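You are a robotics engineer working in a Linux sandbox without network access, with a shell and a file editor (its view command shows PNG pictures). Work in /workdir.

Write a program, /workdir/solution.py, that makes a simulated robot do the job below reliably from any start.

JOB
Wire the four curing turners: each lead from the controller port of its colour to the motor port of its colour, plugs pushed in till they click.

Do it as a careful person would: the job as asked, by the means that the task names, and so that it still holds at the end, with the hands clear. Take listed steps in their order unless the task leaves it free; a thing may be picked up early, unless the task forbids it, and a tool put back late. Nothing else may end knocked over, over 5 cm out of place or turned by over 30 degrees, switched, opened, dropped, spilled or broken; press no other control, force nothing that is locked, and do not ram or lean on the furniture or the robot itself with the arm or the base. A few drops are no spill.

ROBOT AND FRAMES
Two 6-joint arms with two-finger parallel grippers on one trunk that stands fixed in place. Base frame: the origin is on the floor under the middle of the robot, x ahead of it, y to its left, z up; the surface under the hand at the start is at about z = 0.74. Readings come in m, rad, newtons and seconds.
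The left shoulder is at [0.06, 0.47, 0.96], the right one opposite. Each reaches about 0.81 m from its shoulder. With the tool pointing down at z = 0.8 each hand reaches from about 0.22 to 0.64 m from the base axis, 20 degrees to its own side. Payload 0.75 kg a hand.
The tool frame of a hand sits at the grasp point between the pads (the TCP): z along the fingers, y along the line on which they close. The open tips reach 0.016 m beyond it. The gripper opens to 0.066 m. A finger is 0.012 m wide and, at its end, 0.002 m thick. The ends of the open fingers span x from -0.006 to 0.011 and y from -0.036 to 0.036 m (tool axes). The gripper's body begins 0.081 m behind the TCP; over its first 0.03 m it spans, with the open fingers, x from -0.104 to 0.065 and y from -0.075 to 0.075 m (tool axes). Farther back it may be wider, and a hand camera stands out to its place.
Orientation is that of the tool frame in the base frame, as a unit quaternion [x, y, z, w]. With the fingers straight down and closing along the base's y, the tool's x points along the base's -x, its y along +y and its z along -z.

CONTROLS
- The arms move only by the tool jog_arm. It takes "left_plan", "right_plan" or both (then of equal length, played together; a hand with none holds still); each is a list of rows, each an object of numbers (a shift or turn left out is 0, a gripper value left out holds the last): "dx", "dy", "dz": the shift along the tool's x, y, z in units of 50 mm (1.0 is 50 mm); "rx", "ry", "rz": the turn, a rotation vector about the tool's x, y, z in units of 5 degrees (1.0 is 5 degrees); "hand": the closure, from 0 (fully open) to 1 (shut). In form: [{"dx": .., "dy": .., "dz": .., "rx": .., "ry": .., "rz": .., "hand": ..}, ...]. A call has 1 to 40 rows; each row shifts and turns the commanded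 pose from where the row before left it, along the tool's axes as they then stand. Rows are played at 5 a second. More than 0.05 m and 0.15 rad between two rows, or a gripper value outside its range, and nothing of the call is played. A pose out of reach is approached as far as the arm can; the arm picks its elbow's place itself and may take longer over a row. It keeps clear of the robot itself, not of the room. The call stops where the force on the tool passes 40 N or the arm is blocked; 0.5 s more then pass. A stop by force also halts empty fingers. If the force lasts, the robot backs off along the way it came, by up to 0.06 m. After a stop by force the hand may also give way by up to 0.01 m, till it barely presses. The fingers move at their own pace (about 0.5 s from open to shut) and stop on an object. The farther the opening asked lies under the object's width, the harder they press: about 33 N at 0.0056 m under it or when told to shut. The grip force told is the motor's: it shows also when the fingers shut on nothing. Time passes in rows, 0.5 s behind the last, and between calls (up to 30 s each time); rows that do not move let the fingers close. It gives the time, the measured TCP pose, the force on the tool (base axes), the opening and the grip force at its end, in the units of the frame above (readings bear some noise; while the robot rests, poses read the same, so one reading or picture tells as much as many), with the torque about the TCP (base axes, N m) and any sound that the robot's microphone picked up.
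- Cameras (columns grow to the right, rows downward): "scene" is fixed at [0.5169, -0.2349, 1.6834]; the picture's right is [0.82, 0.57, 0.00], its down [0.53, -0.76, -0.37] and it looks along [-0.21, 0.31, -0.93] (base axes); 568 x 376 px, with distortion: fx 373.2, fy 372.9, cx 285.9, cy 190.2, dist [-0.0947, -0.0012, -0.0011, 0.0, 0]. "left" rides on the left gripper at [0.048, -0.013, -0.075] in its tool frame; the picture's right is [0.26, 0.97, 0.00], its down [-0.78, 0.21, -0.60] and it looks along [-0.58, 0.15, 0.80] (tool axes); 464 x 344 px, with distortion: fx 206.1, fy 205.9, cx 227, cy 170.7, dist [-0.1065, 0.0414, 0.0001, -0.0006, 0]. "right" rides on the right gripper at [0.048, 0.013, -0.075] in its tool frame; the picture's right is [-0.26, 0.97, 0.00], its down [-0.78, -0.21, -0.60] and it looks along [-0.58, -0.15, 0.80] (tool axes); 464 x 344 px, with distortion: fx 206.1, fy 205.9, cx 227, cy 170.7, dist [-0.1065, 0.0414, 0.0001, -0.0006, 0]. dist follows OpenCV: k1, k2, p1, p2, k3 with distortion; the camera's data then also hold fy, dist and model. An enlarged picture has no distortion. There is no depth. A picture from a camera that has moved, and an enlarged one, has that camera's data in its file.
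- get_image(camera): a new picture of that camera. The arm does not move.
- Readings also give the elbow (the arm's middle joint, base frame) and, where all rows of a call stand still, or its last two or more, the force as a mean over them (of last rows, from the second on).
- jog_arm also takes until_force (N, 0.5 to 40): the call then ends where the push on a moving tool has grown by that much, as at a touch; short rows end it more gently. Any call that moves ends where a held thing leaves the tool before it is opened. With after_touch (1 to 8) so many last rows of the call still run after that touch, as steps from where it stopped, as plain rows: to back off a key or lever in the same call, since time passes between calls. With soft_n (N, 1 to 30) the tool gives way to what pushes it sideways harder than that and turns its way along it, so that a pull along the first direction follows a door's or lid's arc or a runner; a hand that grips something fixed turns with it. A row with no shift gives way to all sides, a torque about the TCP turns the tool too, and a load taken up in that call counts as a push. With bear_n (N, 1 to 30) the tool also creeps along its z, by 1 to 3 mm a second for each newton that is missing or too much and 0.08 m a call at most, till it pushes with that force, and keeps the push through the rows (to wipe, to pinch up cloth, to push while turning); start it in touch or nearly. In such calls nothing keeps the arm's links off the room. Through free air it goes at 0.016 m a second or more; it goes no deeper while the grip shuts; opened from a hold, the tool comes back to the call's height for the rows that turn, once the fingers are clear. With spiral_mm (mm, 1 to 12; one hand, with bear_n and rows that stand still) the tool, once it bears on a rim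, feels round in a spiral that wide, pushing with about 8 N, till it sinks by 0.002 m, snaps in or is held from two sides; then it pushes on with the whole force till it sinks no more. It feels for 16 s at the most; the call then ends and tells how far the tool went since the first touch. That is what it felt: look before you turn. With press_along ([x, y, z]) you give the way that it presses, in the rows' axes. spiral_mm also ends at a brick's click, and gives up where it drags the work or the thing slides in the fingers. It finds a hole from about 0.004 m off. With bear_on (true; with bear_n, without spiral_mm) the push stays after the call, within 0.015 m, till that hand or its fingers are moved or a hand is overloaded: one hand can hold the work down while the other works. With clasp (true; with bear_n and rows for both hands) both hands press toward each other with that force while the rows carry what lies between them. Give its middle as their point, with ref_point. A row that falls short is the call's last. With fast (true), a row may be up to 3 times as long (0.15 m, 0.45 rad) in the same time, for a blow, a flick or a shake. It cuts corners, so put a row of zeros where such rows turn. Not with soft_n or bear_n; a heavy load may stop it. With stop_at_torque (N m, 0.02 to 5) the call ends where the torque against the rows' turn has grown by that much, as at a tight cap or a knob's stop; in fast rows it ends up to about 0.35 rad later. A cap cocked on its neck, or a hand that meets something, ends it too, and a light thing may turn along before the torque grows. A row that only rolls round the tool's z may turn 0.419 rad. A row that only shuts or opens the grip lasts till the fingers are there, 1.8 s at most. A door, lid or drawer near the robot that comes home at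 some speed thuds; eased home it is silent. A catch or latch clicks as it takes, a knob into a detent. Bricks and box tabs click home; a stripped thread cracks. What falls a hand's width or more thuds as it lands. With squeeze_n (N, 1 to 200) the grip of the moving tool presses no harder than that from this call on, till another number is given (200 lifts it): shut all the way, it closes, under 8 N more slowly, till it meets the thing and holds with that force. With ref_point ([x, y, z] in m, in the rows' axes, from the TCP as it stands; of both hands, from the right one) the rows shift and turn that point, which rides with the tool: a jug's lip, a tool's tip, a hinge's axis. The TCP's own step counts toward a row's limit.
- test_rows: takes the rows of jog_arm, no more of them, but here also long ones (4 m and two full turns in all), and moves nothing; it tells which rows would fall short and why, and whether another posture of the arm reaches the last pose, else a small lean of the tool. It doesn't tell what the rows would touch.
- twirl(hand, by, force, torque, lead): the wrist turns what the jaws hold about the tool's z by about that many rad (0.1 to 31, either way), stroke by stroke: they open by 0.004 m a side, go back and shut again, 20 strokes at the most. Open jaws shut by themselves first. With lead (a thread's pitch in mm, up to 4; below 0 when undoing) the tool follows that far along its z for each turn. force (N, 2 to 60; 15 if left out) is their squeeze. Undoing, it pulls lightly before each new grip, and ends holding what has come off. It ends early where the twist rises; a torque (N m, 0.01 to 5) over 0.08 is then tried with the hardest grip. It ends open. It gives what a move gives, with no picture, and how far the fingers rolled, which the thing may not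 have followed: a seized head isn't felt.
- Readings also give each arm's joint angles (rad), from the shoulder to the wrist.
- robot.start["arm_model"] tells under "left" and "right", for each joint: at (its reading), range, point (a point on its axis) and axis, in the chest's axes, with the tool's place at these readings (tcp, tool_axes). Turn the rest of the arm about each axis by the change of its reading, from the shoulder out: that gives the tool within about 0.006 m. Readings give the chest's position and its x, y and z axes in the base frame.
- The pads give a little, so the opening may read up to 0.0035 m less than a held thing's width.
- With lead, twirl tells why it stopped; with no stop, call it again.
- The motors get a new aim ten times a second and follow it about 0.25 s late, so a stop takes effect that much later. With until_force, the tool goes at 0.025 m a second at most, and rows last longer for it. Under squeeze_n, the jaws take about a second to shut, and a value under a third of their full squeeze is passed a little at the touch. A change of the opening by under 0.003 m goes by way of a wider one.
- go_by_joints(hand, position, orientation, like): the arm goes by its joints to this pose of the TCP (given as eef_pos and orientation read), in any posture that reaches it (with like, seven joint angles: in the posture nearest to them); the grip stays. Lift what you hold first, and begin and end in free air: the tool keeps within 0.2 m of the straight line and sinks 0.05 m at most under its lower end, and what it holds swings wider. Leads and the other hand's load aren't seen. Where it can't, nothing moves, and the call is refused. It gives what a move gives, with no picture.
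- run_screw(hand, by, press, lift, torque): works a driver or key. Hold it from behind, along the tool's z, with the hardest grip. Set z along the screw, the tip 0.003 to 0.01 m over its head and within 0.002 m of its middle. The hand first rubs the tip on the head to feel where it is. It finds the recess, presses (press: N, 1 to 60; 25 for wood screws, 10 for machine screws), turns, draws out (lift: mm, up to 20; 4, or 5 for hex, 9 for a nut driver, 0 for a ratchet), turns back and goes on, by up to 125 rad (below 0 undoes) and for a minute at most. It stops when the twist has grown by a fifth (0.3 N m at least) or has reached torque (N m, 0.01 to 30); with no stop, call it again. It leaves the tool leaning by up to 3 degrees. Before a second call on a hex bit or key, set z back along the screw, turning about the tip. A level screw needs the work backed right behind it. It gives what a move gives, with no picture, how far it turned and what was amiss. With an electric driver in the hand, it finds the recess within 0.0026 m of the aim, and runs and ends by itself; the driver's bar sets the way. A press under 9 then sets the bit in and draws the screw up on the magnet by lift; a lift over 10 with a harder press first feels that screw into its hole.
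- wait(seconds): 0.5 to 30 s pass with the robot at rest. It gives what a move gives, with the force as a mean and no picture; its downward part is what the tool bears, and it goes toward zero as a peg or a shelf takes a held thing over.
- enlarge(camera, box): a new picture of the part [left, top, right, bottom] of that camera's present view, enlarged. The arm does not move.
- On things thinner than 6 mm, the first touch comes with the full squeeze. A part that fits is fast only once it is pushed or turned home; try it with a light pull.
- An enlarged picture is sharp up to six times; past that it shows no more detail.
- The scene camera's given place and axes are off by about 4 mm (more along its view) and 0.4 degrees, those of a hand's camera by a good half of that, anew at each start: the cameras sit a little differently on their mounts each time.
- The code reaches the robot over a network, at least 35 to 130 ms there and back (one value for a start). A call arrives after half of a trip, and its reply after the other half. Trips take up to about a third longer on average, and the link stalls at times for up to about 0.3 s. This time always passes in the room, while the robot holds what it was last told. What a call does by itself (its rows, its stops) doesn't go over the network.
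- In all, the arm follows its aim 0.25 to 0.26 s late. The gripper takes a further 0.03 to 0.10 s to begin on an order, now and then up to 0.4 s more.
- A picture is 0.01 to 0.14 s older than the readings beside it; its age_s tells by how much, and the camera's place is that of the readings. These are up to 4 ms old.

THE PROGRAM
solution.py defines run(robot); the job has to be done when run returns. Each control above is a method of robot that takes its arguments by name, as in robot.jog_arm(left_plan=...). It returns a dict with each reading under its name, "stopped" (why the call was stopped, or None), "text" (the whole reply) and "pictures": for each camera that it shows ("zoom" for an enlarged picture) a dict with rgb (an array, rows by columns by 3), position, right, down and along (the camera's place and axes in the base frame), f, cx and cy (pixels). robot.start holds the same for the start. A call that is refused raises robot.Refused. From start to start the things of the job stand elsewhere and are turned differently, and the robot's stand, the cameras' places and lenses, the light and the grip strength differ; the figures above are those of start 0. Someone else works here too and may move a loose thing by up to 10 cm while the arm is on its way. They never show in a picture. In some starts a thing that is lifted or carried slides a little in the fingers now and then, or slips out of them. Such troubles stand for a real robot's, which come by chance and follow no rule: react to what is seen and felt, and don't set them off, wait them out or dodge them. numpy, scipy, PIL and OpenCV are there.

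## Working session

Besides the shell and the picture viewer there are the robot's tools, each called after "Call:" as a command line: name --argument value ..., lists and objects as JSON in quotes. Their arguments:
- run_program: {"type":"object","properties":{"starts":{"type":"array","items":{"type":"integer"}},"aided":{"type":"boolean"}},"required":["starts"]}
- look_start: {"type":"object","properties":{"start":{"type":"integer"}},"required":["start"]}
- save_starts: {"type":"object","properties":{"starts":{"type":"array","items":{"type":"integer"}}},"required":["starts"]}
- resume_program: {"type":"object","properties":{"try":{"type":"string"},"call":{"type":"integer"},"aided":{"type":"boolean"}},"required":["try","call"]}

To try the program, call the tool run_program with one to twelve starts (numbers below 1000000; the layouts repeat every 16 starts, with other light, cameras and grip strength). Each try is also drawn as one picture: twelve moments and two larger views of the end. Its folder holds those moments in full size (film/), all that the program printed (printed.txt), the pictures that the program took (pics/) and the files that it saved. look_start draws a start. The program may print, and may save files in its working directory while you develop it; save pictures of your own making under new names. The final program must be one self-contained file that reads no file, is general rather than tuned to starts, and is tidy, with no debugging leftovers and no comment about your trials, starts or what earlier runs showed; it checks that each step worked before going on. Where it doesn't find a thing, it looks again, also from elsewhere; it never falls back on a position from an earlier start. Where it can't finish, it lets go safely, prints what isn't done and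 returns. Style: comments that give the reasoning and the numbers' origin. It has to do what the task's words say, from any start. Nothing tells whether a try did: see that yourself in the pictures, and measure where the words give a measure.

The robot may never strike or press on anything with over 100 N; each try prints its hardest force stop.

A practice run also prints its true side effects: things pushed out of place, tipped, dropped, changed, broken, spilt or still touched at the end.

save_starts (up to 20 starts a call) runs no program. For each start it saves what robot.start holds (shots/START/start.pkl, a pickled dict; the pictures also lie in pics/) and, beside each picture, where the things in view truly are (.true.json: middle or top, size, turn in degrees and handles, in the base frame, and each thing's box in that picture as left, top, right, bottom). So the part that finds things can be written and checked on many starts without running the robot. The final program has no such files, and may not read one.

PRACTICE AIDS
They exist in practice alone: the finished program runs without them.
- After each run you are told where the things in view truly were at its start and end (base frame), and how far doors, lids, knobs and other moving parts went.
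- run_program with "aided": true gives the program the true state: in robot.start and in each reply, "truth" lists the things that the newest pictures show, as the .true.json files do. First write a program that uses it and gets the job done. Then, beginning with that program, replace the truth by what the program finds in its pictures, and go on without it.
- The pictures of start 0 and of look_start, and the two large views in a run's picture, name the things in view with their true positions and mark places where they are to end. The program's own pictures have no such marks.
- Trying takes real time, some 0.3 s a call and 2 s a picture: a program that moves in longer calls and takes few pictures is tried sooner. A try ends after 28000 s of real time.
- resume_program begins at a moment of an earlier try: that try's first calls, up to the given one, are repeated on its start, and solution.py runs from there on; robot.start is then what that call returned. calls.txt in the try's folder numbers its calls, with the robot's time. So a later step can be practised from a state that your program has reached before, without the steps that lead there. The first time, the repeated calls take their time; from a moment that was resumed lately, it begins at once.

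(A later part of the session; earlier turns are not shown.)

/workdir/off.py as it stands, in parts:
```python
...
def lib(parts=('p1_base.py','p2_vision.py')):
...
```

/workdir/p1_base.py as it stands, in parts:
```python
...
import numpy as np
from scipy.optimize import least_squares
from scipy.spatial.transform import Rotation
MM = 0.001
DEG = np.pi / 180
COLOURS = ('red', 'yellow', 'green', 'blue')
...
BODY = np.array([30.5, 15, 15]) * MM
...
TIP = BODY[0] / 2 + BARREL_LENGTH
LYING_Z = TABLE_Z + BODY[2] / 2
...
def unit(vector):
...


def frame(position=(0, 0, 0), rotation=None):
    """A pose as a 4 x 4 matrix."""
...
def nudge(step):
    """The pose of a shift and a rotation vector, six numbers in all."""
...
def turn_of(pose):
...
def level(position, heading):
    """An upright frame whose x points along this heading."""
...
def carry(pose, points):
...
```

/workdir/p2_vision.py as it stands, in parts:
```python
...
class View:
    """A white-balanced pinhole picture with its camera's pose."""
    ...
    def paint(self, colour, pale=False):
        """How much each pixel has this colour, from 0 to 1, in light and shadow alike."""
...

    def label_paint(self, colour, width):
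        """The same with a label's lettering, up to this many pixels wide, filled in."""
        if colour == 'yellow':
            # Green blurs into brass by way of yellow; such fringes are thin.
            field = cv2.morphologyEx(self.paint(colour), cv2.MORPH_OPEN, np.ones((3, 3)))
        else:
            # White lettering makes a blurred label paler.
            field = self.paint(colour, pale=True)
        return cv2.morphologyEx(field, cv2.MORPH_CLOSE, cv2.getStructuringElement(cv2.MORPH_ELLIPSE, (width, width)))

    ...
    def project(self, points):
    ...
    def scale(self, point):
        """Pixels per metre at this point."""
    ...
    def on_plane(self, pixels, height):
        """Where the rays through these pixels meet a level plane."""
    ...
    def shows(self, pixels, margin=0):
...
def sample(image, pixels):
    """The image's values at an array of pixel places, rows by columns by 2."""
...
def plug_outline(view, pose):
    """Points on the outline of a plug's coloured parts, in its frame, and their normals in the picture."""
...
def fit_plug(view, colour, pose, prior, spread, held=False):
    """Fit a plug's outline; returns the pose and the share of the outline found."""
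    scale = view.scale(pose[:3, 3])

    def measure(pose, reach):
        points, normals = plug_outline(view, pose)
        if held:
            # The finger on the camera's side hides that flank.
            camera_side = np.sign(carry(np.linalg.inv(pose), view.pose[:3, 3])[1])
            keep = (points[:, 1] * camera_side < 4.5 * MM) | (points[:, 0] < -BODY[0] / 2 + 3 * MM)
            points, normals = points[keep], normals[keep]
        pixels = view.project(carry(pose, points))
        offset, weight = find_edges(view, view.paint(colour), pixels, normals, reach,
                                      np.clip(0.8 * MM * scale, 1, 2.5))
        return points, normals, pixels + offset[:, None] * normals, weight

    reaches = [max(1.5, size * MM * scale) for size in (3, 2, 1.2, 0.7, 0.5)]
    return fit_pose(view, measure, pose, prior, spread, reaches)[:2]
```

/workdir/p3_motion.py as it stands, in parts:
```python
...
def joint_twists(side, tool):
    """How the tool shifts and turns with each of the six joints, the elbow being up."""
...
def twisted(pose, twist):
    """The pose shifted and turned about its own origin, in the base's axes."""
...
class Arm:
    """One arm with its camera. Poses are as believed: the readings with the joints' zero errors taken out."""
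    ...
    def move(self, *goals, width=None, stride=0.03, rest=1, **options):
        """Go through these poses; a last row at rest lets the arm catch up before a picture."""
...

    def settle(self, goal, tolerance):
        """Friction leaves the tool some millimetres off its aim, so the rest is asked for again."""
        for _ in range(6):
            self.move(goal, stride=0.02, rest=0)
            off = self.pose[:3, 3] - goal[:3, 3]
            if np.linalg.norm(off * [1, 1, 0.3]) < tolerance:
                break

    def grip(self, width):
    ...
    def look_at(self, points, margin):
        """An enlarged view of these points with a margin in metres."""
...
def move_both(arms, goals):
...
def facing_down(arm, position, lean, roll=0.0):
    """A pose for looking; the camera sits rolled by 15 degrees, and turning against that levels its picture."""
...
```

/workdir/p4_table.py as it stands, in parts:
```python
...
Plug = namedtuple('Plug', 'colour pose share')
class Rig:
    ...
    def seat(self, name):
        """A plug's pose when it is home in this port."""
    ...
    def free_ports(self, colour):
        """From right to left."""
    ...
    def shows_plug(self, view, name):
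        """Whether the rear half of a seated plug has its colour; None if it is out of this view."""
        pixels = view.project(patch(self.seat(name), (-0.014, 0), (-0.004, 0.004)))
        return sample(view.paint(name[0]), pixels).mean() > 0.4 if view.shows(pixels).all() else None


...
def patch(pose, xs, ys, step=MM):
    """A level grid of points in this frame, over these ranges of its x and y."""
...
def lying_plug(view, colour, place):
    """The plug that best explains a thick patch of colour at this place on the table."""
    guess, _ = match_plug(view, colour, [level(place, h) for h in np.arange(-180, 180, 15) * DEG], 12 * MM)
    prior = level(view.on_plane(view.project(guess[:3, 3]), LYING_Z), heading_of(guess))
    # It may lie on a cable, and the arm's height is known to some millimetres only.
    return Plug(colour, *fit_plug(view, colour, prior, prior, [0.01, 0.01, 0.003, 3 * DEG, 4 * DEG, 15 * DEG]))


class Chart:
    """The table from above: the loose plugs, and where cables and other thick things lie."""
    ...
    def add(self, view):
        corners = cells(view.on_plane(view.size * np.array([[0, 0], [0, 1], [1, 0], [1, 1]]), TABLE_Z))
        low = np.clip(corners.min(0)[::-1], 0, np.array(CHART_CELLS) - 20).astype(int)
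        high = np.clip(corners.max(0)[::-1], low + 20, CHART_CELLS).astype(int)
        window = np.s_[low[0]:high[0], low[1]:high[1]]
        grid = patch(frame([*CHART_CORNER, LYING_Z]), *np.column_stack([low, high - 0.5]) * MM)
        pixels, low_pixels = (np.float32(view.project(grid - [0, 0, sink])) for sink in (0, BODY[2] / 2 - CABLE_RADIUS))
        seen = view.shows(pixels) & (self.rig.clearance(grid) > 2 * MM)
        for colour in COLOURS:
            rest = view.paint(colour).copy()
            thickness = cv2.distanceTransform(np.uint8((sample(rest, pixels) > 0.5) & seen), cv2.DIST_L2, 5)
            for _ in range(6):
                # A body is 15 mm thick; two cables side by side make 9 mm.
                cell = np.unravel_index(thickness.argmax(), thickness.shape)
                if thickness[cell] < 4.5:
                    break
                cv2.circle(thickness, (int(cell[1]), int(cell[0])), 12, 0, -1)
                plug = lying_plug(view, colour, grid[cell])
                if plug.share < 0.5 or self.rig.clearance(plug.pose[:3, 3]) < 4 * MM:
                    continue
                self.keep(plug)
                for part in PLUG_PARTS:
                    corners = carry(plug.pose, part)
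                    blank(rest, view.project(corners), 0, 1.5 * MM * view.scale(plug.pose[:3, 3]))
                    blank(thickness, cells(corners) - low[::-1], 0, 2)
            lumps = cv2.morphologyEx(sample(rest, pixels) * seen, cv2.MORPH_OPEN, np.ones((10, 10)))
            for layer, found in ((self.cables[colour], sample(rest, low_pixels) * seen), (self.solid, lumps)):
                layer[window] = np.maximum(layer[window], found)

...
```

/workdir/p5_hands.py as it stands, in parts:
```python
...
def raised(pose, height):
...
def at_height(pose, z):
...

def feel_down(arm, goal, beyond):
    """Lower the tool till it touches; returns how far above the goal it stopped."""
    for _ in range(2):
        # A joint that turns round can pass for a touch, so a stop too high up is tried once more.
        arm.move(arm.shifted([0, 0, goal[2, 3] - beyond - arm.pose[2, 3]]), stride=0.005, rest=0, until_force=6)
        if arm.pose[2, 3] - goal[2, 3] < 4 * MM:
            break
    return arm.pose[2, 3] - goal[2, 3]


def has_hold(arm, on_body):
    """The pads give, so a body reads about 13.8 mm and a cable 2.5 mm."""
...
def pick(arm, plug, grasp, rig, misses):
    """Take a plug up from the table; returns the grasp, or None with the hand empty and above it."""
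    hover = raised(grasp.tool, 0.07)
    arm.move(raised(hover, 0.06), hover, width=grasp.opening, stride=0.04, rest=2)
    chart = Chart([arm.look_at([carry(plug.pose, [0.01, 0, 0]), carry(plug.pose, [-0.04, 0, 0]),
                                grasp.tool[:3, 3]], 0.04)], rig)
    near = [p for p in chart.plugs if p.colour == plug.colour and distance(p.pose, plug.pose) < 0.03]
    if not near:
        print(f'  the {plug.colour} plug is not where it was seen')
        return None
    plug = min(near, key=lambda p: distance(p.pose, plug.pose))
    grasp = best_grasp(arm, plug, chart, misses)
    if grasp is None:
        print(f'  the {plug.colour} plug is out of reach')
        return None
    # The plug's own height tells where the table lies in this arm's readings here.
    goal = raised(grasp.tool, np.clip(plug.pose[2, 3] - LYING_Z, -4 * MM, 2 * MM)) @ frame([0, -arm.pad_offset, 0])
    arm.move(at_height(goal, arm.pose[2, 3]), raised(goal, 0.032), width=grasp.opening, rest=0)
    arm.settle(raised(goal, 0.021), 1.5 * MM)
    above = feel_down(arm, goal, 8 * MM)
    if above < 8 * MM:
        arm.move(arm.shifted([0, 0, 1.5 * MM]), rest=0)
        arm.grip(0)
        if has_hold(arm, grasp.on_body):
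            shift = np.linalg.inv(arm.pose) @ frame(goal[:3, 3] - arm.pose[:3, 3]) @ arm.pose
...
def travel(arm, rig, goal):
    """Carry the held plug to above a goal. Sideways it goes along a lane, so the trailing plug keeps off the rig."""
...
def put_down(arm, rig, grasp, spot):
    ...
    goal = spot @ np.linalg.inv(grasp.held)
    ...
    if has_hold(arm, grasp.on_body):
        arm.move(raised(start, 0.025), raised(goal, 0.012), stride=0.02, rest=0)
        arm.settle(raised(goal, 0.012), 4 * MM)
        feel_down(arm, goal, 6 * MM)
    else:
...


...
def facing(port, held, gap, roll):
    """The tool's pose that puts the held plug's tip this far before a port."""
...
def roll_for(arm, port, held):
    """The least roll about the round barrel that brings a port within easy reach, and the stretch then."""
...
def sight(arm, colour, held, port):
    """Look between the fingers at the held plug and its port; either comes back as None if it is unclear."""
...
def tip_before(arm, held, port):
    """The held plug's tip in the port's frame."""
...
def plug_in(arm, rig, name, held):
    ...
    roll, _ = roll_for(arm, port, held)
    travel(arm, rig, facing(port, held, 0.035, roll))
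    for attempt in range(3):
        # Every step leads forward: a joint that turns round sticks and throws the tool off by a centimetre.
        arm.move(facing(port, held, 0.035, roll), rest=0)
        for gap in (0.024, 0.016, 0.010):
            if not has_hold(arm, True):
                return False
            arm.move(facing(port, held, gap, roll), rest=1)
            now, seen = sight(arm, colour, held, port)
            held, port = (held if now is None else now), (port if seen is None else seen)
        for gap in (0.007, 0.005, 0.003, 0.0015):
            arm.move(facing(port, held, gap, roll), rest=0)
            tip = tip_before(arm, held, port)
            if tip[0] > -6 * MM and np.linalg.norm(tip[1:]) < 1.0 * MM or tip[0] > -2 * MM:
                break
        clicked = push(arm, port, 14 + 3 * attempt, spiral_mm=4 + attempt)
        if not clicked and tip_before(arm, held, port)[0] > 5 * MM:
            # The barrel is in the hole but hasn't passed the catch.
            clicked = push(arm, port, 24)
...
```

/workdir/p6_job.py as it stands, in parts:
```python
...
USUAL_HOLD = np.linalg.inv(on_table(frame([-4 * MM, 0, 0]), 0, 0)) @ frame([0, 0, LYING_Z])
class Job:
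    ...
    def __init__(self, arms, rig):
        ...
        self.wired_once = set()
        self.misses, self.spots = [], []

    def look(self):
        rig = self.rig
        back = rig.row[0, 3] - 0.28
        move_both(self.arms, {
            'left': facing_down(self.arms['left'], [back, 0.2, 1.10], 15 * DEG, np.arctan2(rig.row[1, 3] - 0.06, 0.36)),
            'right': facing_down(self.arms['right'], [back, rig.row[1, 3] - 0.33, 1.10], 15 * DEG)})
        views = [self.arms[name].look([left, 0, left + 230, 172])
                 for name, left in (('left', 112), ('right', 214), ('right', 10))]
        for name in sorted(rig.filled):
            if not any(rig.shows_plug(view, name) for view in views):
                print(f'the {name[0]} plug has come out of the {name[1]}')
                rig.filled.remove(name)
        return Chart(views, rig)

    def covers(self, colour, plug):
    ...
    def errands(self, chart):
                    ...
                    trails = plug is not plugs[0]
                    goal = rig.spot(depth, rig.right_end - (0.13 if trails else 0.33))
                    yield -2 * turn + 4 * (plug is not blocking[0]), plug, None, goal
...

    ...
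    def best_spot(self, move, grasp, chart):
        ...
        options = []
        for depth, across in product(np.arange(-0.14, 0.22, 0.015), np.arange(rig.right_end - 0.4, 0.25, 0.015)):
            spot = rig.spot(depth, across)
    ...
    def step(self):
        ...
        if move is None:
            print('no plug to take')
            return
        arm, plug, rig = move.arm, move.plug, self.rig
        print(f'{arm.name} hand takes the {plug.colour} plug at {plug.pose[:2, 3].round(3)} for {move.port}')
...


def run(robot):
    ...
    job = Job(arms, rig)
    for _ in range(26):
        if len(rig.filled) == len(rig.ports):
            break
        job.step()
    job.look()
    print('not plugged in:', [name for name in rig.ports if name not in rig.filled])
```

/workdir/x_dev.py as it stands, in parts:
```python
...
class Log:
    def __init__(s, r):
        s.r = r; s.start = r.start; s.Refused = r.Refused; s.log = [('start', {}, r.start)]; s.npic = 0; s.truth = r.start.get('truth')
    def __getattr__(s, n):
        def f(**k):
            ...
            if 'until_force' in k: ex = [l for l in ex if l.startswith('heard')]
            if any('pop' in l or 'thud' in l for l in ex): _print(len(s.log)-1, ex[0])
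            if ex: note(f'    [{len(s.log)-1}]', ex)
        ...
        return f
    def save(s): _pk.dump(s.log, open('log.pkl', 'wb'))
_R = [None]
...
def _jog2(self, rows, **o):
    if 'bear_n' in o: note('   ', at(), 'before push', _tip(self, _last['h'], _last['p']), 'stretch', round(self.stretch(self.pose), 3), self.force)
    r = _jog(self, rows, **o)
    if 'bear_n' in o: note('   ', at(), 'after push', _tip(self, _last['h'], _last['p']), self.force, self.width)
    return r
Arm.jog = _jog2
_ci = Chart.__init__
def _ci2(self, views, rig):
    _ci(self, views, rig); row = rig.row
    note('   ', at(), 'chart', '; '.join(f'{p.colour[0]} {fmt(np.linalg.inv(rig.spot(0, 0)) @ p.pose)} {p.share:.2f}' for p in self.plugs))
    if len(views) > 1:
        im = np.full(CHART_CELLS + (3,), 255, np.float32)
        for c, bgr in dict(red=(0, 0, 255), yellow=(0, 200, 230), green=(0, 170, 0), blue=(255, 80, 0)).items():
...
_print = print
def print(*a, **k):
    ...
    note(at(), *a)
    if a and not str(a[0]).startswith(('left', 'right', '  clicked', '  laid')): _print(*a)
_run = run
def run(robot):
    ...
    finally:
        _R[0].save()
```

View /workdir/v/a.png

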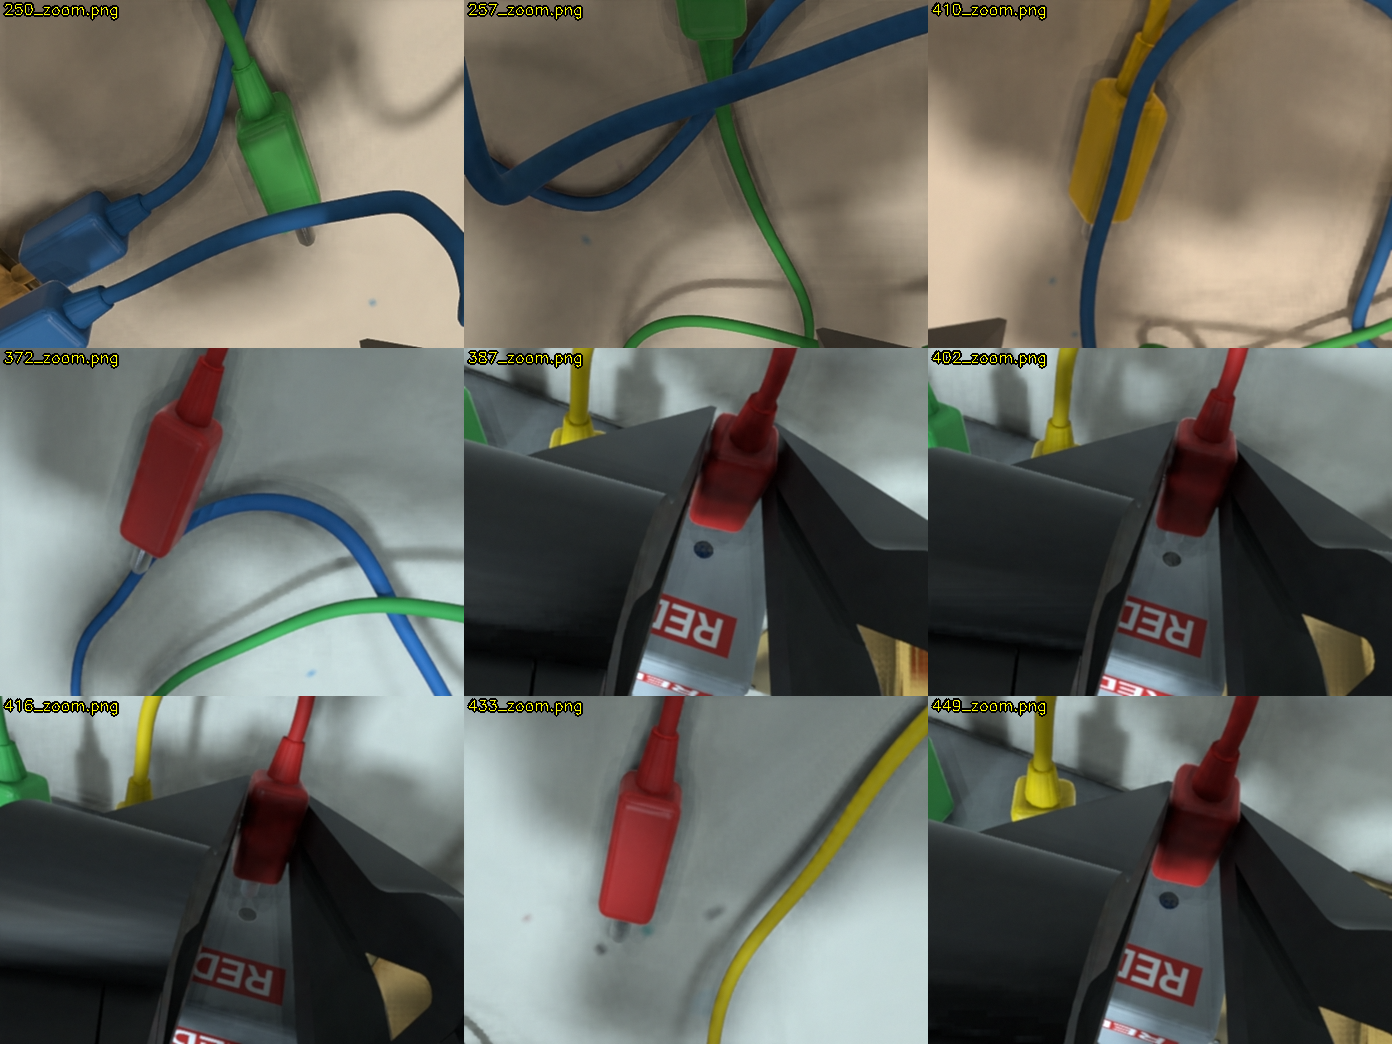

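```bash
cd /workdir && cat > ps.py <<'E'
# ps.py runs... : one line per push
import sys,re
for run in sys.argv[1:]:
    L=open(f'/workdir/runs/{run}/notes.txt').read().split('\n')
    who=''
    for i,l in enumerate(L):
        m=re.search(r'(left|right) hand takes the (\w+)',l)
        if m: who=m.group(1)[0]+' '+m.group(2)[0]+(' m' if 'motor' in l else ' c')
        if 'sight' in l: s=re.search(r'plug ([\d.]+).*port ([\d.]+) ([\d.]+)',l).groups()
        if 'before push' in l:
            j=i+1; ex=''
            while 'after push' not in L[j]: ex+=L[j]; j+=1
            went=re.search(r'touch: (\[[^\]]*\])',ex)
            went=[round(1000*v,1) for v in eval(went.group(1))] if went else ''
            b=re.findall(r'\[[^\]]*\]',l); a=re.findall(r'\[[^\]]*\]',L[j])
            st=re.search(r'stretch ([\d.]+)',l).group(1)
            print(run[:3],run[9:],b[0].split()[0][1:],who,re.sub(' +',' ',f"{b[1]} r{b[2].strip('[] ').split()[0]} s{st} {'SNAP' if 'snap' in ex else '----'} {'40N' if '40 N' in ex else ''} went {went} after {a[1]}"),' '.join(s))
E
python3 ps.py 012_start0 012_start7 012_start12 013_start0 013_start7 | cut -c1-150; python3 ps.py 013_start13 013_start8 | grep -v " b [mc] .*----" | cut -c1-150
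```

```text
012 0 40 l b c [-3.5 -0.8 0.5] r-24. s0.558 SNAP went [6.0, -0.3, -1.1] after [13.2 -1.4 -3.1] 0.88 0.55 0.54
012 0 65 l g c [-3.8 -1.5 1.2] r-18. s0.545 ---- 40N went [0.6, -5.9, -1.8] after [ 2.7 -12.3 -6.7] 0.91 0.57 0.52
012 0 76 l g c [-2.6 -0.1 2.3] r-18. s0.542 ---- 40N went [0.7, -8.0, -3.8] after [ 2.4 -10.5 -12.3] 0.94 0.64 0.51
012 0 87 l g c [-4.7 -0.2 -1.5] r-18. s0.547 SNAP went [6.0, -0.4, -0.4] after [12. -1. -2.9] 0.89 0.57 0.57
012 0 111 l y c [-4.1 -0.2 0.4] r-6. s0.537 SNAP went [6.0, -0.5, -0.7] after [12.7 -0.3 -2.4] 0.87 0.68 0.46
012 0 194 l r c [-2.9 0.2 -0.1] r-0. s0.515 SNAP went [5.5, -0.2, 0.1] after [ 7.5 -1.9 -0.7] 0.91 0.77 0.08
012 0 237 l r c [-4. -1.4 0. ] r-0. s0.445 ---- went [5.7, 3.5, 3.1] after [ 9.9 1.4 -1.7] 0.91 0.70 0.71
012 0 248 l r c [-3.5 -0.4 -0.2] r0. s0.442 SNAP went [5.6, 0.0, 0.1] after [13.1 0.9 -2.1] 0.82 0.75 0.74
012 0 293 r g c [-5.2 1.5 -0.5] r0. s0.424 SNAP went [6.3, 0.0, -0.1] after [11.9 0.2 -3. ] 0.93 0.73 0.85
012 0 338 r b c [-3.3 -0.2 0.1] r-0. s0.49 SNAP went [5.9, 0.1, 0.1] after [11.7 0.1 -2.7] 0.96 0.70 0.79
012 0 364 l y c [-7.1 0.6 -3. ] r0. s0.355 SNAP went [9.5, 0.2, 1.5] after [16.4 1.2 -4.7] 0.93 0.75 0.05
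012 7 40 r b c [-2.5 0.1 0.7] r0. s0.52 SNAP went [5.7, 0.1, -0.1] after [12.3 0.4 -2.8] 0.91 0.73 0.46
012 7 65 r b c [-2.5 -0.6 0.5] r0. s0.455 SNAP went [6.1, 0.1, -1.1] after [13.3 -0.3 -3.2] 0.93 0.75 0.80
012 7 90 r r c [-4.7 2.7 0.5] r24. s0.554 ---- went [0.7, 9.4, -3.3] after [ 2.8 23.2 -8.7] 0.89 0.55 0.72
012 7 101 r r c [-2.2 0.1 -1.5] r24. s0.554 SNAP 40N went [7.2, 1.3, -2.9] after [12.6 3.1 -6.4] 0.94 0.55 0.75
012 7 140 l g c [-2.6 -0.5 1. ] r-24. s0.562 SNAP went [6.0, -0.1, -0.2] after [11.8 0.1 -3.2] 0.93 0.59 0.53
012 7 182 l r c [-3.6 -0. -1.6] r-0. s0.483 SNAP went [5.6, 0.0, 0.5] after [11.5 0.5 -2.2] 0.96 0.73 0.58
012 7 239 r y c [-3.5 -0.2 -0.3] r18. s0.538 SNAP went [6.3, 0.3, -0.7] after [13.2 1.2 -3. ] 0.98 0.61 0.62
012 7 297 l y c [-2.8 -0.5 -0.2] r0. s0.426 SNAP went [6.0, 0.0, 0.0] after [13.3 0.4 -2.2] 0.96 0.64 0.69
012 12 41 l b c [-3.3 0.9 -0.3] r0. s0.539 SNAP went [5.9, -0.1, 0.4] after [11.8 0.1 -2.4] 1.00 0.75 0.41
012 12 65 l y c [-2.7 -0.2 -0.4] r0. s0.476 SNAP went [5.8, 0.1, 0.3] after [12. 0.4 -1.6] 0.98 0.73 0.45
012 12 90 l b c [-1.5 0.8 0.1] r-24. s0.553 SNAP went [5.8, -0.2, -0.1] after [13.5 -1.3 -3.7] 0.98 0.55 0.78
012 12 115 l g c [-3.6 -0.5 0.1] r0. s0.507 SNAP went [8.4, 1.4, 0.0] after [12.2 -0.1 -3.2] 1.00 0.73 0.42
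012 12 139 l y c [-2.7 4.4 -0.4] r0. s0.365 ---- went [4.5, -0.8, 1.5] after [11.2 1.5 -3.2] 0.74 0.52 0.32
012 12 150 l y c [-3.2 -0.5 -0.1] r-0. s0.361 ---- went [6.8, -2.9, 0.5] after [13. -4.5 -4.3] 0.88 0.82 0.11
012 12 161 l y c [-3.4 -0.9 -0.4] r-0. s0.362 ---- went [6.3, -0.3, 0.7] after [11.5 -4.9 -3.4] 0.81 0.75 0.10
012 12 194 l r c [-2.3 0.6 0.3] r0. s0.451 SNAP went [6.4, -0.5, 0.2] after [12.5 -0.2 -2. ] 0.93 0.77 0.52
012 12 218 l r c [-3.6 0.2 -0.6] r0. s0.398 SNAP went [6.2, -0.3, 0.3] after [12. -0.2 -2.1] 1.00 0.70 0.77
012 12 260 r g c [-3.5 -0.3 0.1] r-0. s0.494 SNAP went [6.0, 0.1, 0.2] after [12.7 -0. -2.2] 0.96 0.70 1.12
012 12 289 l y c [-3. -0.8 0.5] r0. s0.331 SNAP went [8.9, 1.5, 1.2] after [14.8 -0.1 -2.6] 0.88 0.61 0.66
013 0 108 r b m [-5.5 0.1 -0.3] r0. s0.483 SNAP went [5.7, 0.1, 0.2] after [12.9 -0.9 -2.9] 0.91 0.68 0.83
013 0 170 r b m [-18.6 14. -2.3] r0. s0.483 ---- went [1.0, 1.1, -1.0] after [-17.6 16.1 -5. ] 0.83 0.75 0.05
013 0 183 r b m [-7.4 -4.9 -4.3] r-0. s0.489 SNAP went [19.4, 3.7, 1.8] after [11.6 -0.3 -3.2] 0.96 0.52 0.15
013 0 208 r g m [-4.8 0.2 0. ] r-0. s0.426 SNAP went [5.9, 0.2, -0.1] after [12.6 0.2 -2.2] 0.98 0.73 0.80
013 0 291 r g c [-4.7 -0.6 -0.4] r21. s0.54 SNAP went [6.3, 0.4, -0.7] after [12. 1.1 -3.8] 0.96 0.59 0.55
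013 0 358 r y c [-5.9 -0. -0.4] r24. s0.56 SNAP went [6.2, 0.2, -0.6] after [11.7 1. -2.7] 0.98 0.59 0.74
013 0 416 l y m [-3.1 -0.6 0.4] r-0. s0.407 SNAP went [5.7, -0.2, 0.0] after [13.5 0.4 -2.6] 0.91 0.75 0.79
013 7 82 r b m [-4.9 -0.4 0.7] r0. s0.457 SNAP went [6.0, 0.1, -0.7] after [13.3 0.2 -3.5] 0.98 0.75 0.80
013 7 109 r b c [-5.8 -0.1 -0.5] r-0. s0.52 SNAP went [5.7, -0.1, 0.2] after [12. -0.1 -2.3] 0.98 0.70 0.49
013 7 152 r g m [-5.3 0.3 0. ] r0. s0.405 SNAP went [6.1, 0.4, -1.0] after [13.7 0.1 -3.2] 1.00 0.73 0.84
013 7 178 r g c [-4.6 0.8 0.4] r6. s0.535 SNAP went [5.8, -0.1, 0.3] after [11.5 0.6 -2.7] 0.91 0.68 0.45
013 7 223 l y m [-3.9 -0.1 0.1] r0. s0.434 SNAP went [6.0, 0.0, 0.2] after [12.4 0.8 -1.9] 0.96 0.64 0.00
013 7 276 l y c [-2.5 0.2 -0.4] r-21. s0.542 SNAP went [6.2, 0.0, 0.0] after [12. -0.3 -2.9] 0.91 0.55 0.55
013 7 322 l r m [-5.1 0.9 0.1] r-0. s0.486 SNAP went [5.6, -0.2, 0.2] after [12.2 0.7 -2. ] 1.00 0.68 0.80
013 7 350 l r c [-1.3 0.8 -0.2] r-9. s0.542 ---- 40N went [3.4, 1.5, -0.9] after [ 6.1 -5.3 -5.8] 0.91 0.68 0.67
013 7 351 l r c [ 6.1 -5.3 -5.8] r-8. s0.56 ---- went after [ 6.4 -13.7 -8.8] 0.91 0.68 0.67
013 7 364 l r c [-1.4 0.1 0.4] r-9. s0.57 ---- 40N went [2.4, -1.1, -4.3] after [ 8.2 -1. -8.2] 0.92 0.73 0.49
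013 7 365 l r c [ 8.2 -1. -8.2] r-7. s0.589 ---- 40N went after [ 7.2 -0.6 -9. ] 0.92 0.73 0.49
013 7 376 l r c [-5.2 0.9 0.2] r-9. s0.592 ---- 40N went [-1.1, -1.6, -0.1] after [-0.3 -2.1 -2.3] 0.92 0.75 0.30
013 7 407 l r c [-5.2 -0.5 -0.1] r-9. s0.534 SNAP went [6.4, -0.4, -0.2] after [11.9 -0.5 -2.6] 0.91 0.68 0.69
013 13 119 r b m [-3. 0.3 -0.6] r0. s0.533 SNAP went [5.9, 0.1, 0.4] after [12.1 -0.6 -2.1] 1.00 0.73 0.76
013 13 473 r b m [-3.6 -1. -0.1] r-0. s0.496 SNAP went [5.8, 0.3, 0.1] after [12.7 -0.3 -1.9] 0.93 0.70 0.11
013 13 527 r g m [-1.2 -0.6 0.2] r-0. s0.462 ---- went [1.6, -2.6, 1.7] after [ 4.8 2.8 -3.5] 0.98 0.70 0.81
013 13 538 r g m [-5.2 0. -0.3] r0. s0.465 SNAP went [6.1, 0.4, 0.2] after [12.1 -0.4 -2.6] 1.00 0.70 0.83
013 13 564 l g c [-4.5 -0.8 0.5] r-9. s0.53 SNAP went [6.2, 0.0, 0.2] after [12. 0.2 -2.3] 0.94 0.68 0.58
013 13 609 l y m [-5.3 -0.7 0.4] r0. s0.4 SNAP went [9.4, 3.1, 0.4] after [13.2 0.9 -4.6] 0.98 0.64 0.85
013 13 637 l y c [-2.1 1.9 -0.4] r0. s0.54 SNAP went [5.8, 0.1, 0.3] after [12.1 0.7 -2.8] 0.98 0.77 0.69
013 13 683 l r m [-3.3 -1.8 -0.4] r0. s0.434 SNAP went [5.8, -0.2, 0.3] after [13.4 1.1 -3.5] 0.98 0.75 0.82
013 13 730 l r c [-4.1 0.3 0.2] r0. s0.495 SNAP went [9.1, -3.8, 0.4] after [12.5 -5.3 -3. ] 1.00 0.64 0.12
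013 8 104 r b m [-2. 1.1 0.1] r0. s0.489 SNAP went [5.9, 0.0, -0.1] after [12.5 0.5 -1.9] 0.96 0.73 0.81
013 8 191 r b m [-5. 0.6 -0.5] r-0. s0.521 SNAP 40N went [8.1, -1.6, 0.1] after [10.5 1.1 -4.6] 0.88 0.77 0.79
013 8 290 r b m [-5.9 -0.1 -0.7] r-0. s0.493 SNAP went [6.3, 0.1, 0.1] after [12.2 0.3 -1.6] 0.94 0.75 0.77
013 8 377 r b m [-4.5 0.4 -0.4] r0. s0.5 SNAP went [6.5, 0.2, -0.2] after [12.8 0.5 -2.8] 0.98 0.73 0.78
```

```bash
cd /workdir && cat > /tmp/sim1.py <<'E'
import sys; sys.path.insert(0,'/workdir')
from off import lib
g=lib(('p1_base.py','p2_vision.py','p3_motion.py','p4_table.py','p5_hands.py','p6_job.py')); globals().update(g)
from scipy.optimize import lsq_linear
LAG=np.array([5.7,13.5,10,3.5,2.5,6.5])*1e-3
class A:
    side=1
    wrist=Arm.wrist; stretch=Arm.stretch
rng=np.random.default_rng(0)
def trial(scheme,seed):
    rng=np.random.default_rng(seed)
    arm=A()
    while True:
        port=level([rng.uniform(.47,.52),rng.uniform(-.1,.36),.78],0)
        roll,st=roll_for(arm,port,USUAL_HOLD)
        if st<0.575: break
    tool=facing(port,USUAL_HOLD,0.005,roll)
    J=joint_twists(1,tool); r=(tool@USUAL_HOLD@[TIP,0,0,1])[:3]-tool[:3,3]
    Jt=J.copy(); Jt[:3]+=np.cross(J[3:].T,r).T
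    Ji=np.linalg.inv(Jt)
    lag=LAG*rng.uniform(.7,1.3,6)
    tgt=np.r_[rng.normal(0,2e-3,3),rng.normal(0,1,3)*[.3,2,1]*DEG]   # error of first belief
    S={}
    S['q']=Ji@(np.r_[-.035,0,.1,0,0,0]+tgt); S['c']=S['q']+lag*rng.choice([-1,1],6)
    def cmd(dq):
        S['c']=S['c']+dq; S['q']=np.clip(S['q'],S['c']-lag,S['c']+lag)
    def err(gap): return np.r_[-gap,0,0,0,0,0]+tgt-Jt@S['q']
    fwd=Ji[:,0]
    def plain(gap): cmd(Ji@err(gap))
    def bounded(gap,w=scheme.get('w',(0.3,1,1,.01,.02,.02))):
        w=np.array(w); s=np.sign(fwd)
        cmd(s*lsq_linear((Jt*s)*w[:,None],err(gap)*w,(0,np.inf),method='bvls').x)
    cmd(Ji@err(scheme.get('g0',.035)))
    for i,gap in enumerate(scheme['look']):
        (plain if i<scheme['np'] else bounded)(gap)
        tgt=np.r_[rng.normal(0,.3e-3,3),rng.normal(0,.4*DEG,3)] if i<3 else tgt
    n=0
    for gap in scheme['fine']:
        (plain if scheme['np']>5 else bounded)(gap); e=err(0); n+=1
        if e[0]<6e-3 and np.linalg.norm(e[1:3])<scheme.get('tol',1e-3) or e[0]<2e-3: break
    x0=err(0)[0]
    for _ in range(200):
        if err(0)[0]<-1e-3: break
        cmd(fwd*2e-4)
    e=err(0)
    return np.linalg.norm(e[1:3])*1e3,np.linalg.norm(e[4:])/DEG,x0*1e3,n,st
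for name,sc in dict(
  old=dict(look=(.024,.016,.010),fine=(.006,.003),np=9,tol=0),
  now=dict(look=(.024,.016,.010),fine=(.007,.005,.003,.0015),np=9),
  b0=dict(look=(.024,.016,.010),fine=(.006,.004,.003),np=0),
  b1=dict(look=(.024,.016,.010),fine=(.006,.004,.003),np=1),
  b2=dict(look=(.024,.016,.010),fine=(.006,.004,.003),np=2),
  b1long=dict(g0=.045,look=(.028,.018,.011),fine=(.007,.004,.003),np=1,tol=.5e-3),
  b0long=dict(g0=.045,look=(.028,.018,.011),fine=(.007,.004,.003),np=0,tol=.5e-3),
  b0w=dict(g0=.045,look=(.028,.018,.011),fine=(.007,.004,.003),np=0,tol=.5e-3,w=(.3,1,1,.03,.06,.06)),
  ).items():
    R=np.array([trial(sc,s) for s in range(400)])
    print(name,'lat',np.percentile(R[:,0],[50,90,98]).round(2),'ang',np.percentile(R[:,1],[50,98]).round(1),'gap',np.percentile(R[:,2],[2,50,98]).round(1),'n',R[:,3].mean().round(1),'>1.5:',(R[:,0]>1.5).mean(), 'far',(R[R[:,4]>.53,0]>1.5).mean().round(2))
E
python3 /tmp/sim1.py
```

```text
old lat [0.35 1.16 3.15] ang [0.1 0.6] gap [2.4 3.  4.1] n 2.0 >1.5: 0.0575 far 0.1
now lat [0.45 1.28 4.03] ang [0.2 0.6] gap [2.5 5.  5.8] n 2.1 >1.5: 0.0775 far 0.1
b0 lat [0.   0.02 0.25] ang [0.3 3.1] gap [4. 6. 6.] n 1.1 >1.5: 0.0 far 0.0
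b1 lat [0.   0.02 0.25] ang [0.3 3.1] gap [4. 6. 6.] n 1.1 >1.5: 0.0 far 0.0
b2 lat [0.   0.69 1.17] ang [0.2 0.9] gap [3.8 6.  6. ] n 1.2 >1.5: 0.0125 far 0.02
b1long lat [0.   0.01 0.03] ang [0.1 2.8] gap [3.8 4.  4. ] n 2.0 >1.5: 0.0 far 0.0
b0long lat [0.   0.01 0.03] ang [0.1 2.8] gap [3.8 4.  4. ] n 2.0 >1.5: 0.0 far 0.0
b0w lat [0.01 0.08 0.24] ang [0.1 2.8] gap [3.3 4.  5.8] n 1.9 >1.5: 0.0 far 0.0
```

```bash
cd /workdir && python3 - <<'E'
def sub(f, pairs):
    s=open(f).read()
    for a,b in pairs:
        assert s.count(a)==1,(f,a,s.count(a))
        s=s.replace(a,b)
    open(f,'w').write(s)
sub('p1_base.py',[("import least_squares","import least_squares, nnls")])
sub('p3_motion.py',[('''    def settle(self, goal, tolerance):
        """Friction leaves the tool some millimetres off its aim, so the rest is asked for again."""
        for _ in range(6):
            self.move(goal, stride=0.02, rest=0)
            off = self.pose[:3, 3] - goal[:3, 3]
            if np.linalg.norm(off * [1, 1, 0.3]) < tolerance:
                break
''','''    def creep(self, goal, way, point=(0, 0, 0), rest=0):
        """A short step along a way that puts a point of the tool on its line to the goal.

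        A joint that has to turn round sticks for up to 1.5 degrees, so the step is made only of turns
        that go on in the joints' own directions; the tool's angle and its progress give way instead.
        """
        pose = self.pose
        here = carry(pose, point)
        twists = joint_twists(self.side, self.read)
        twists *= np.sign(np.linalg.solve(twists, [*way, 0, 0, 0]))
        weigh = np.eye(3) - 0.7 * np.outer(way, way)
        shifts = twists[:3] + np.cross(twists[3:].T, here - pose[:3, 3]).T
        miss = np.r_[weigh @ (carry(goal, point) - here), 0.03 * turn_of(goal @ np.linalg.inv(pose))]
        turns, _ = nnls(np.vstack([weigh @ shifts, 0.03 * twists[3:]]), miss)
        self.move(twisted(pose, twists @ turns), rest=rest)
''')])
sub('p2_vision.py',[('''    def label_paint(self''','''    def other_paint(self, colour):
        return np.max([self.paint(other) for other in COLOURS if other != colour], axis=0)

    def label_paint(self'''),
('''    scale = view.scale(pose[:3, 3])

    def measure(pose, reach):
        points, normals = plug_outline(view, pose)
        if held:
            # The finger on the camera's side hides that flank.
            camera_side = np.sign(carry(np.linalg.inv(pose), view.pose[:3, 3])[1])
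            keep = (points[:, 1] * camera_side < 4.5 * MM) | (points[:, 0] < -BODY[0] / 2 + 3 * MM)
            points, normals = points[keep], normals[keep]
        pixels = view.project(carry(pose, points))
''','''    scale = view.scale(pose[:3, 3])
    others = view.other_paint(colour)

    def measure(pose, reach):
        points, normals = plug_outline(view, pose)
        pixels = view.project(carry(pose, points))
        # Another lead may lie over it, but not over most of it.
        keep = sample(others, (pixels - MM * scale * normals)[None])[0] < 0.5
        keep |= keep.mean() < 0.6
        if held:
            # The finger on the camera's side hides that flank.
            camera_side = np.sign(carry(np.linalg.inv(pose), view.pose[:3, 3])[1])
            keep &= (points[:, 1] * camera_side < 4.5 * MM) | (points[:, 0] < -BODY[0] / 2 + 3 * MM)
        points, normals, pixels = points[keep], normals[keep], pixels[keep]
''')])
sub('p4_table.py',[('''        """Whether the rear half of a seated plug has its colour; None if it is out of this view."""
        pixels = view.project(patch(self.seat(name), (-0.014, 0), (-0.004, 0.004)))
        return sample(view.paint(name[0]), pixels).mean() > 0.4 if view.shows(pixels).all() else None
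''','''        """Whether this view has a plug's colour before the port: a plug covers half this patch, a cable a sixth."""
        pixels = view.project(patch(self.seat(name), (-0.016, 0.009), (-0.014, 0.014)))
        return np.mean(sample(view.paint(name[0]), pixels) * view.shows(pixels)) > 0.27
'''),
('''    # It may lie on a cable, and the arm's height is known to some millimetres only.
    return Plug(colour, *fit_plug(view, colour, prior, prior, [0.01, 0.01, 0.003, 3 * DEG, 4 * DEG, 15 * DEG]))
''','''    # The arm's height is known to some millimetres only.
    pose, share = fit_plug(view, colour, prior, prior, [0.01, 0.01, 0.003, 3 * DEG, 4 * DEG, 15 * DEG])
    if 0.25 < share < 0.8:
        # It may lie across a cable, or stand on an edge because its own is twisted.
        prior = frame(view.on_plane(view.project(guess[:3, 3]), LYING_Z + 4 * MM), prior[:3, :3])
        for roll in np.array([0, 30, -30]) * DEG:
            rolled = prior @ nudge([0, 0, 0, roll, 0, 0])
            tilted, better = fit_plug(view, colour, rolled, rolled, [0.01, 0.01, 0.006, 15 * DEG, 12 * DEG, 15 * DEG])
            if better - 0.08 > share:
                pose, share = tilted, better - 0.08
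    return Plug(colour, pose, share)
'''),
('''            thickness = cv2.distanceTransform(np.uint8((sample(rest, pixels) > 0.5) & seen), cv2.DIST_L2, 5)
''','''            mask = np.uint8((sample(rest, pixels) > 0.5) & seen)
            # A cable that lies over a plug is counted as part of it.
            mask |= cv2.morphologyEx(mask, cv2.MORPH_CLOSE, np.ones((9, 9))) & (sample(view.other_paint(colour), pixels) > 0.1)
            thickness = cv2.distanceTransform(mask, cv2.DIST_L2, 5)
''')])
sub('p5_hands.py',[('''    hover = raised(grasp.tool, 0.07)
    arm.move(raised(hover, 0.06), hover, width=grasp.opening, stride=0.04, rest=2)
    chart = Chart([arm.look_at([carry(plug.pose, [0.01, 0, 0]), carry(plug.pose, [-0.04, 0, 0]),
                                grasp.tool[:3, 3]], 0.04)], rig)
''','''    # From 0.1 m up the camera sees the 0.12 m of table ahead of the fingers.
    middle = (grasp.tool[:3, 3] + carry(plug.pose, [-0.012, 0, 0])) / 2
    hover = frame(middle + [0, 0, 0.10] + 0.055 * unit(grasp.tool[:3, 0] * [1, 1, 0]), grasp.tool[:3, :3])
    arm.move(raised(hover, 0.04), hover, width=grasp.opening, stride=0.04, rest=2)
    chart = Chart([arm.look_at([plug.pose[:3, 3], carry(plug.pose, [-0.03, 0, 0]), grasp.tool[:3, 3]], 0.04)], rig)
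'''),
('''    arm.move(at_height(goal, arm.pose[2, 3]), raised(goal, 0.032), width=grasp.opening, rest=0)
    arm.settle(raised(goal, 0.021), 1.5 * MM)
    above''','''    come_down(arm, goal, 0.02, width=grasp.opening)
    above'''),
('''def feel_down(arm''','''def come_down(arm, goal, height, **options):
    """Stop this high over a goal. Friction leaves the first step some millimetres off, so the rest is asked again."""
    arm.move(at_height(goal, arm.pose[2, 3]), raised(goal, height + 0.03), rest=0, **options)
    arm.move(raised(goal, height + 0.012), rest=0)
    for above in (0.004, 0.0):
        arm.creep(raised(goal, height + above), (0, 0, -1))
        if np.linalg.norm((arm.pose - goal)[:2, 3]) < 1.2 * MM:
            break


def feel_down(arm'''),
('''        arm.move(raised(start, 0.025), raised(goal, 0.012), stride=0.02, rest=0)
        arm.settle(raised(goal, 0.012), 4 * MM)
''','''        arm.move(raised(start, 0.03), raised(goal, 0.02), stride=0.02, rest=0)
        arm.move(raised(goal, 0.012), rest=0)
'''),
('''    travel(arm, rig, facing(port, held, 0.035, roll))
    for attempt in range(3):
        # Every step leads forward: a joint that turns round sticks and throws the tool off by a centimetre.
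        arm.move(facing(port, held, 0.035, roll), rest=0)
        for gap in (0.024, 0.016, 0.010):
            if not has_hold(arm, True):
                return False
            arm.move(facing(port, held, gap, roll), rest=1)
            now, seen = sight(arm, colour, held, port)
            held, port = (held if now is None else now), (port if seen is None else seen)
        for gap in (0.007, 0.005, 0.003, 0.0015):
            arm.move(facing(port, held, gap, roll), rest=0)
            tip = tip_before(arm, held, port)
            if tip[0] > -6 * MM and np.linalg.norm(tip[1:]) < 1.0 * MM or tip[0] > -2 * MM:
                break
''','''    travel(arm, rig, facing(port, held, 0.05, roll))
    for attempt in range(3):
        arm.move(facing(port, held, 0.05, roll), rest=0)
        hole_seen = False
        for gap in (0.036, 0.022, 0.011):
            if not has_hold(arm, True):
                return False
            if gap > 0.02:
                arm.move(facing(port, held, gap, roll))
            else:
                arm.creep(facing(port, held, gap, roll), port[:3, 0], carry(held, [TIP, 0, 0]), rest=1)
            now, seen = sight(arm, colour, held, port)
            held, port = (held if now is None else now), (port if seen is None else seen)
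            hole_seen |= seen is not None
        if not hole_seen:
            print(f'  the {colour} hole is not in sight')
            continue
        for gap in (0.007, 0.004, 0.003):
            arm.creep(facing(port, held, gap, roll), port[:3, 0], carry(held, [TIP, 0, 0]))
            tip = tip_before(arm, held, port)
            if tip[0] > -5 * MM and np.linalg.norm(tip[1:]) < 0.6 * MM:
                break
'''),
('''        if not clicked and tip_before(arm, held, port)[0] > 5 * MM:
''','''        tip = tip_before(arm, held, port)
        if not clicked and tip[0] > 7 * MM and np.linalg.norm(tip[1:]) < 5 * MM:
''')])
sub('p6_job.py',[('''        back = rig.row[0, 3] - 0.28
        move_both(self.arms, {
            'left': facing_down(self.arms['left'], [back, 0.2, 1.10], 15 * DEG, np.arctan2(rig.row[1, 3] - 0.06, 0.36)),
            'right': facing_down(self.arms['right'], [back, rig.row[1, 3] - 0.33, 1.10], 15 * DEG)})
''','''        # From here the faces lie just clear of the fingers in the pictures, and 0.26 m of table before them.
        back = rig.row[0, 3] - 0.335
        move_both(self.arms, {
            'left': facing_down(self.arms['left'], [back, 0.2, 1.17], 20 * DEG, np.arctan2(rig.row[1, 3] - 0.08, 0.5)),
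            'right': facing_down(self.arms['right'], [back, rig.row[1, 3] - 0.35, 1.17], 20 * DEG)})
'''),
('''        for name in sorted(rig.filled):
            if not any(rig.shows_plug(view, name) for view in views):
                print(f'the {name[0]} plug has come out of the {name[1]}')
                rig.filled.remove(name)
        return Chart(views, rig)
''','''        chart = Chart(views, rig)
        for name in sorted(rig.filled):
            if not any(rig.shows_plug(view, name) for view in views):
                print(f'no {name[0]} plug is seen in the {name[1]}')
                surplus = sum(p.colour == name[0] for p in chart.plugs) > len(rig.free_ports(name[0]))
                if surplus or sum(arm.pops for arm in self.arms.values()) > self.pops:
                    rig.filled.remove(name)
        self.pops = sum(arm.pops for arm in self.arms.values())
        return chart
'''),
("        self.misses, self.spots = [], []\n","        self.misses, self.spots = [], []\n        self.pops = 0\n"),
("(0.13 if trails else 0.33)","(0.13 if trails else 0.37)"),
("np.arange(rig.right_end - 0.4, 0.25, 0.015)","np.arange(rig.right_end - 0.42, 0.25, 0.015)"),
("""    for _ in range(26):
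        if len(rig.filled) == len(rig.ports):
            break
        job.step()
""","""    for _ in range(24):
        if len(rig.filled) == len(rig.ports) or job.step() == 'none':
            break
"""),
("            print('no plug to take')\n            return\n","            print('no plug to take')\n            return 'none'\n")])
sub('x_dev.py',[("""    _ci(self, views, rig); row = rig.row
""","""    _ci(self, views, rig); row = rig.row
    _R[0].charts.append(dict(call=len(_R[0].log)-1, pic=_R[0].npic, views=[(v.pose, v.f, v.centre, v.gain) for v in views], ports=rig.ports, filled=set(rig.filled),
        truth=[e[2].get('truth') for e in _R[0].log[-len(views):]]))
"""),
("s.npic = 0;","s.npic = 0; s.charts = [];"),
("_pk.dump(s.log, open('log.pkl', 'wb'))","_pk.dump(s.log, open('log.pkl', 'wb')); _pk.dump(s.charts, open('charts.pkl', 'wb'))"),
("_ci = Chart.__init__","""_vi = View.__init__
def _vi2(self, picture, gain):
    _vi(self, picture, gain); self.gain = gain
View.__init__ = _vi2
_ci = Chart.__init__"""),
("_print(len(s.log)-1, ex[0])","_print(len(s.log)-1, [l for l in ex if l.startswith('heard')])"),
("any('pop' in l or 'thud' in l for l in ex)","any(l.startswith('heard') and l != 'heard: snap' for l in ex)"),
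("        _R[0].save()","        _R[0].save()\n"),
("""'  clicked', '  laid')): _print(*a)""","""'  clicked', '  laid')): _print(len(_R[0].log)-1, *a)"""),
])
E
./build.sh x_dev.py && python3 -c "import solution"
```

```text
(no output)
```

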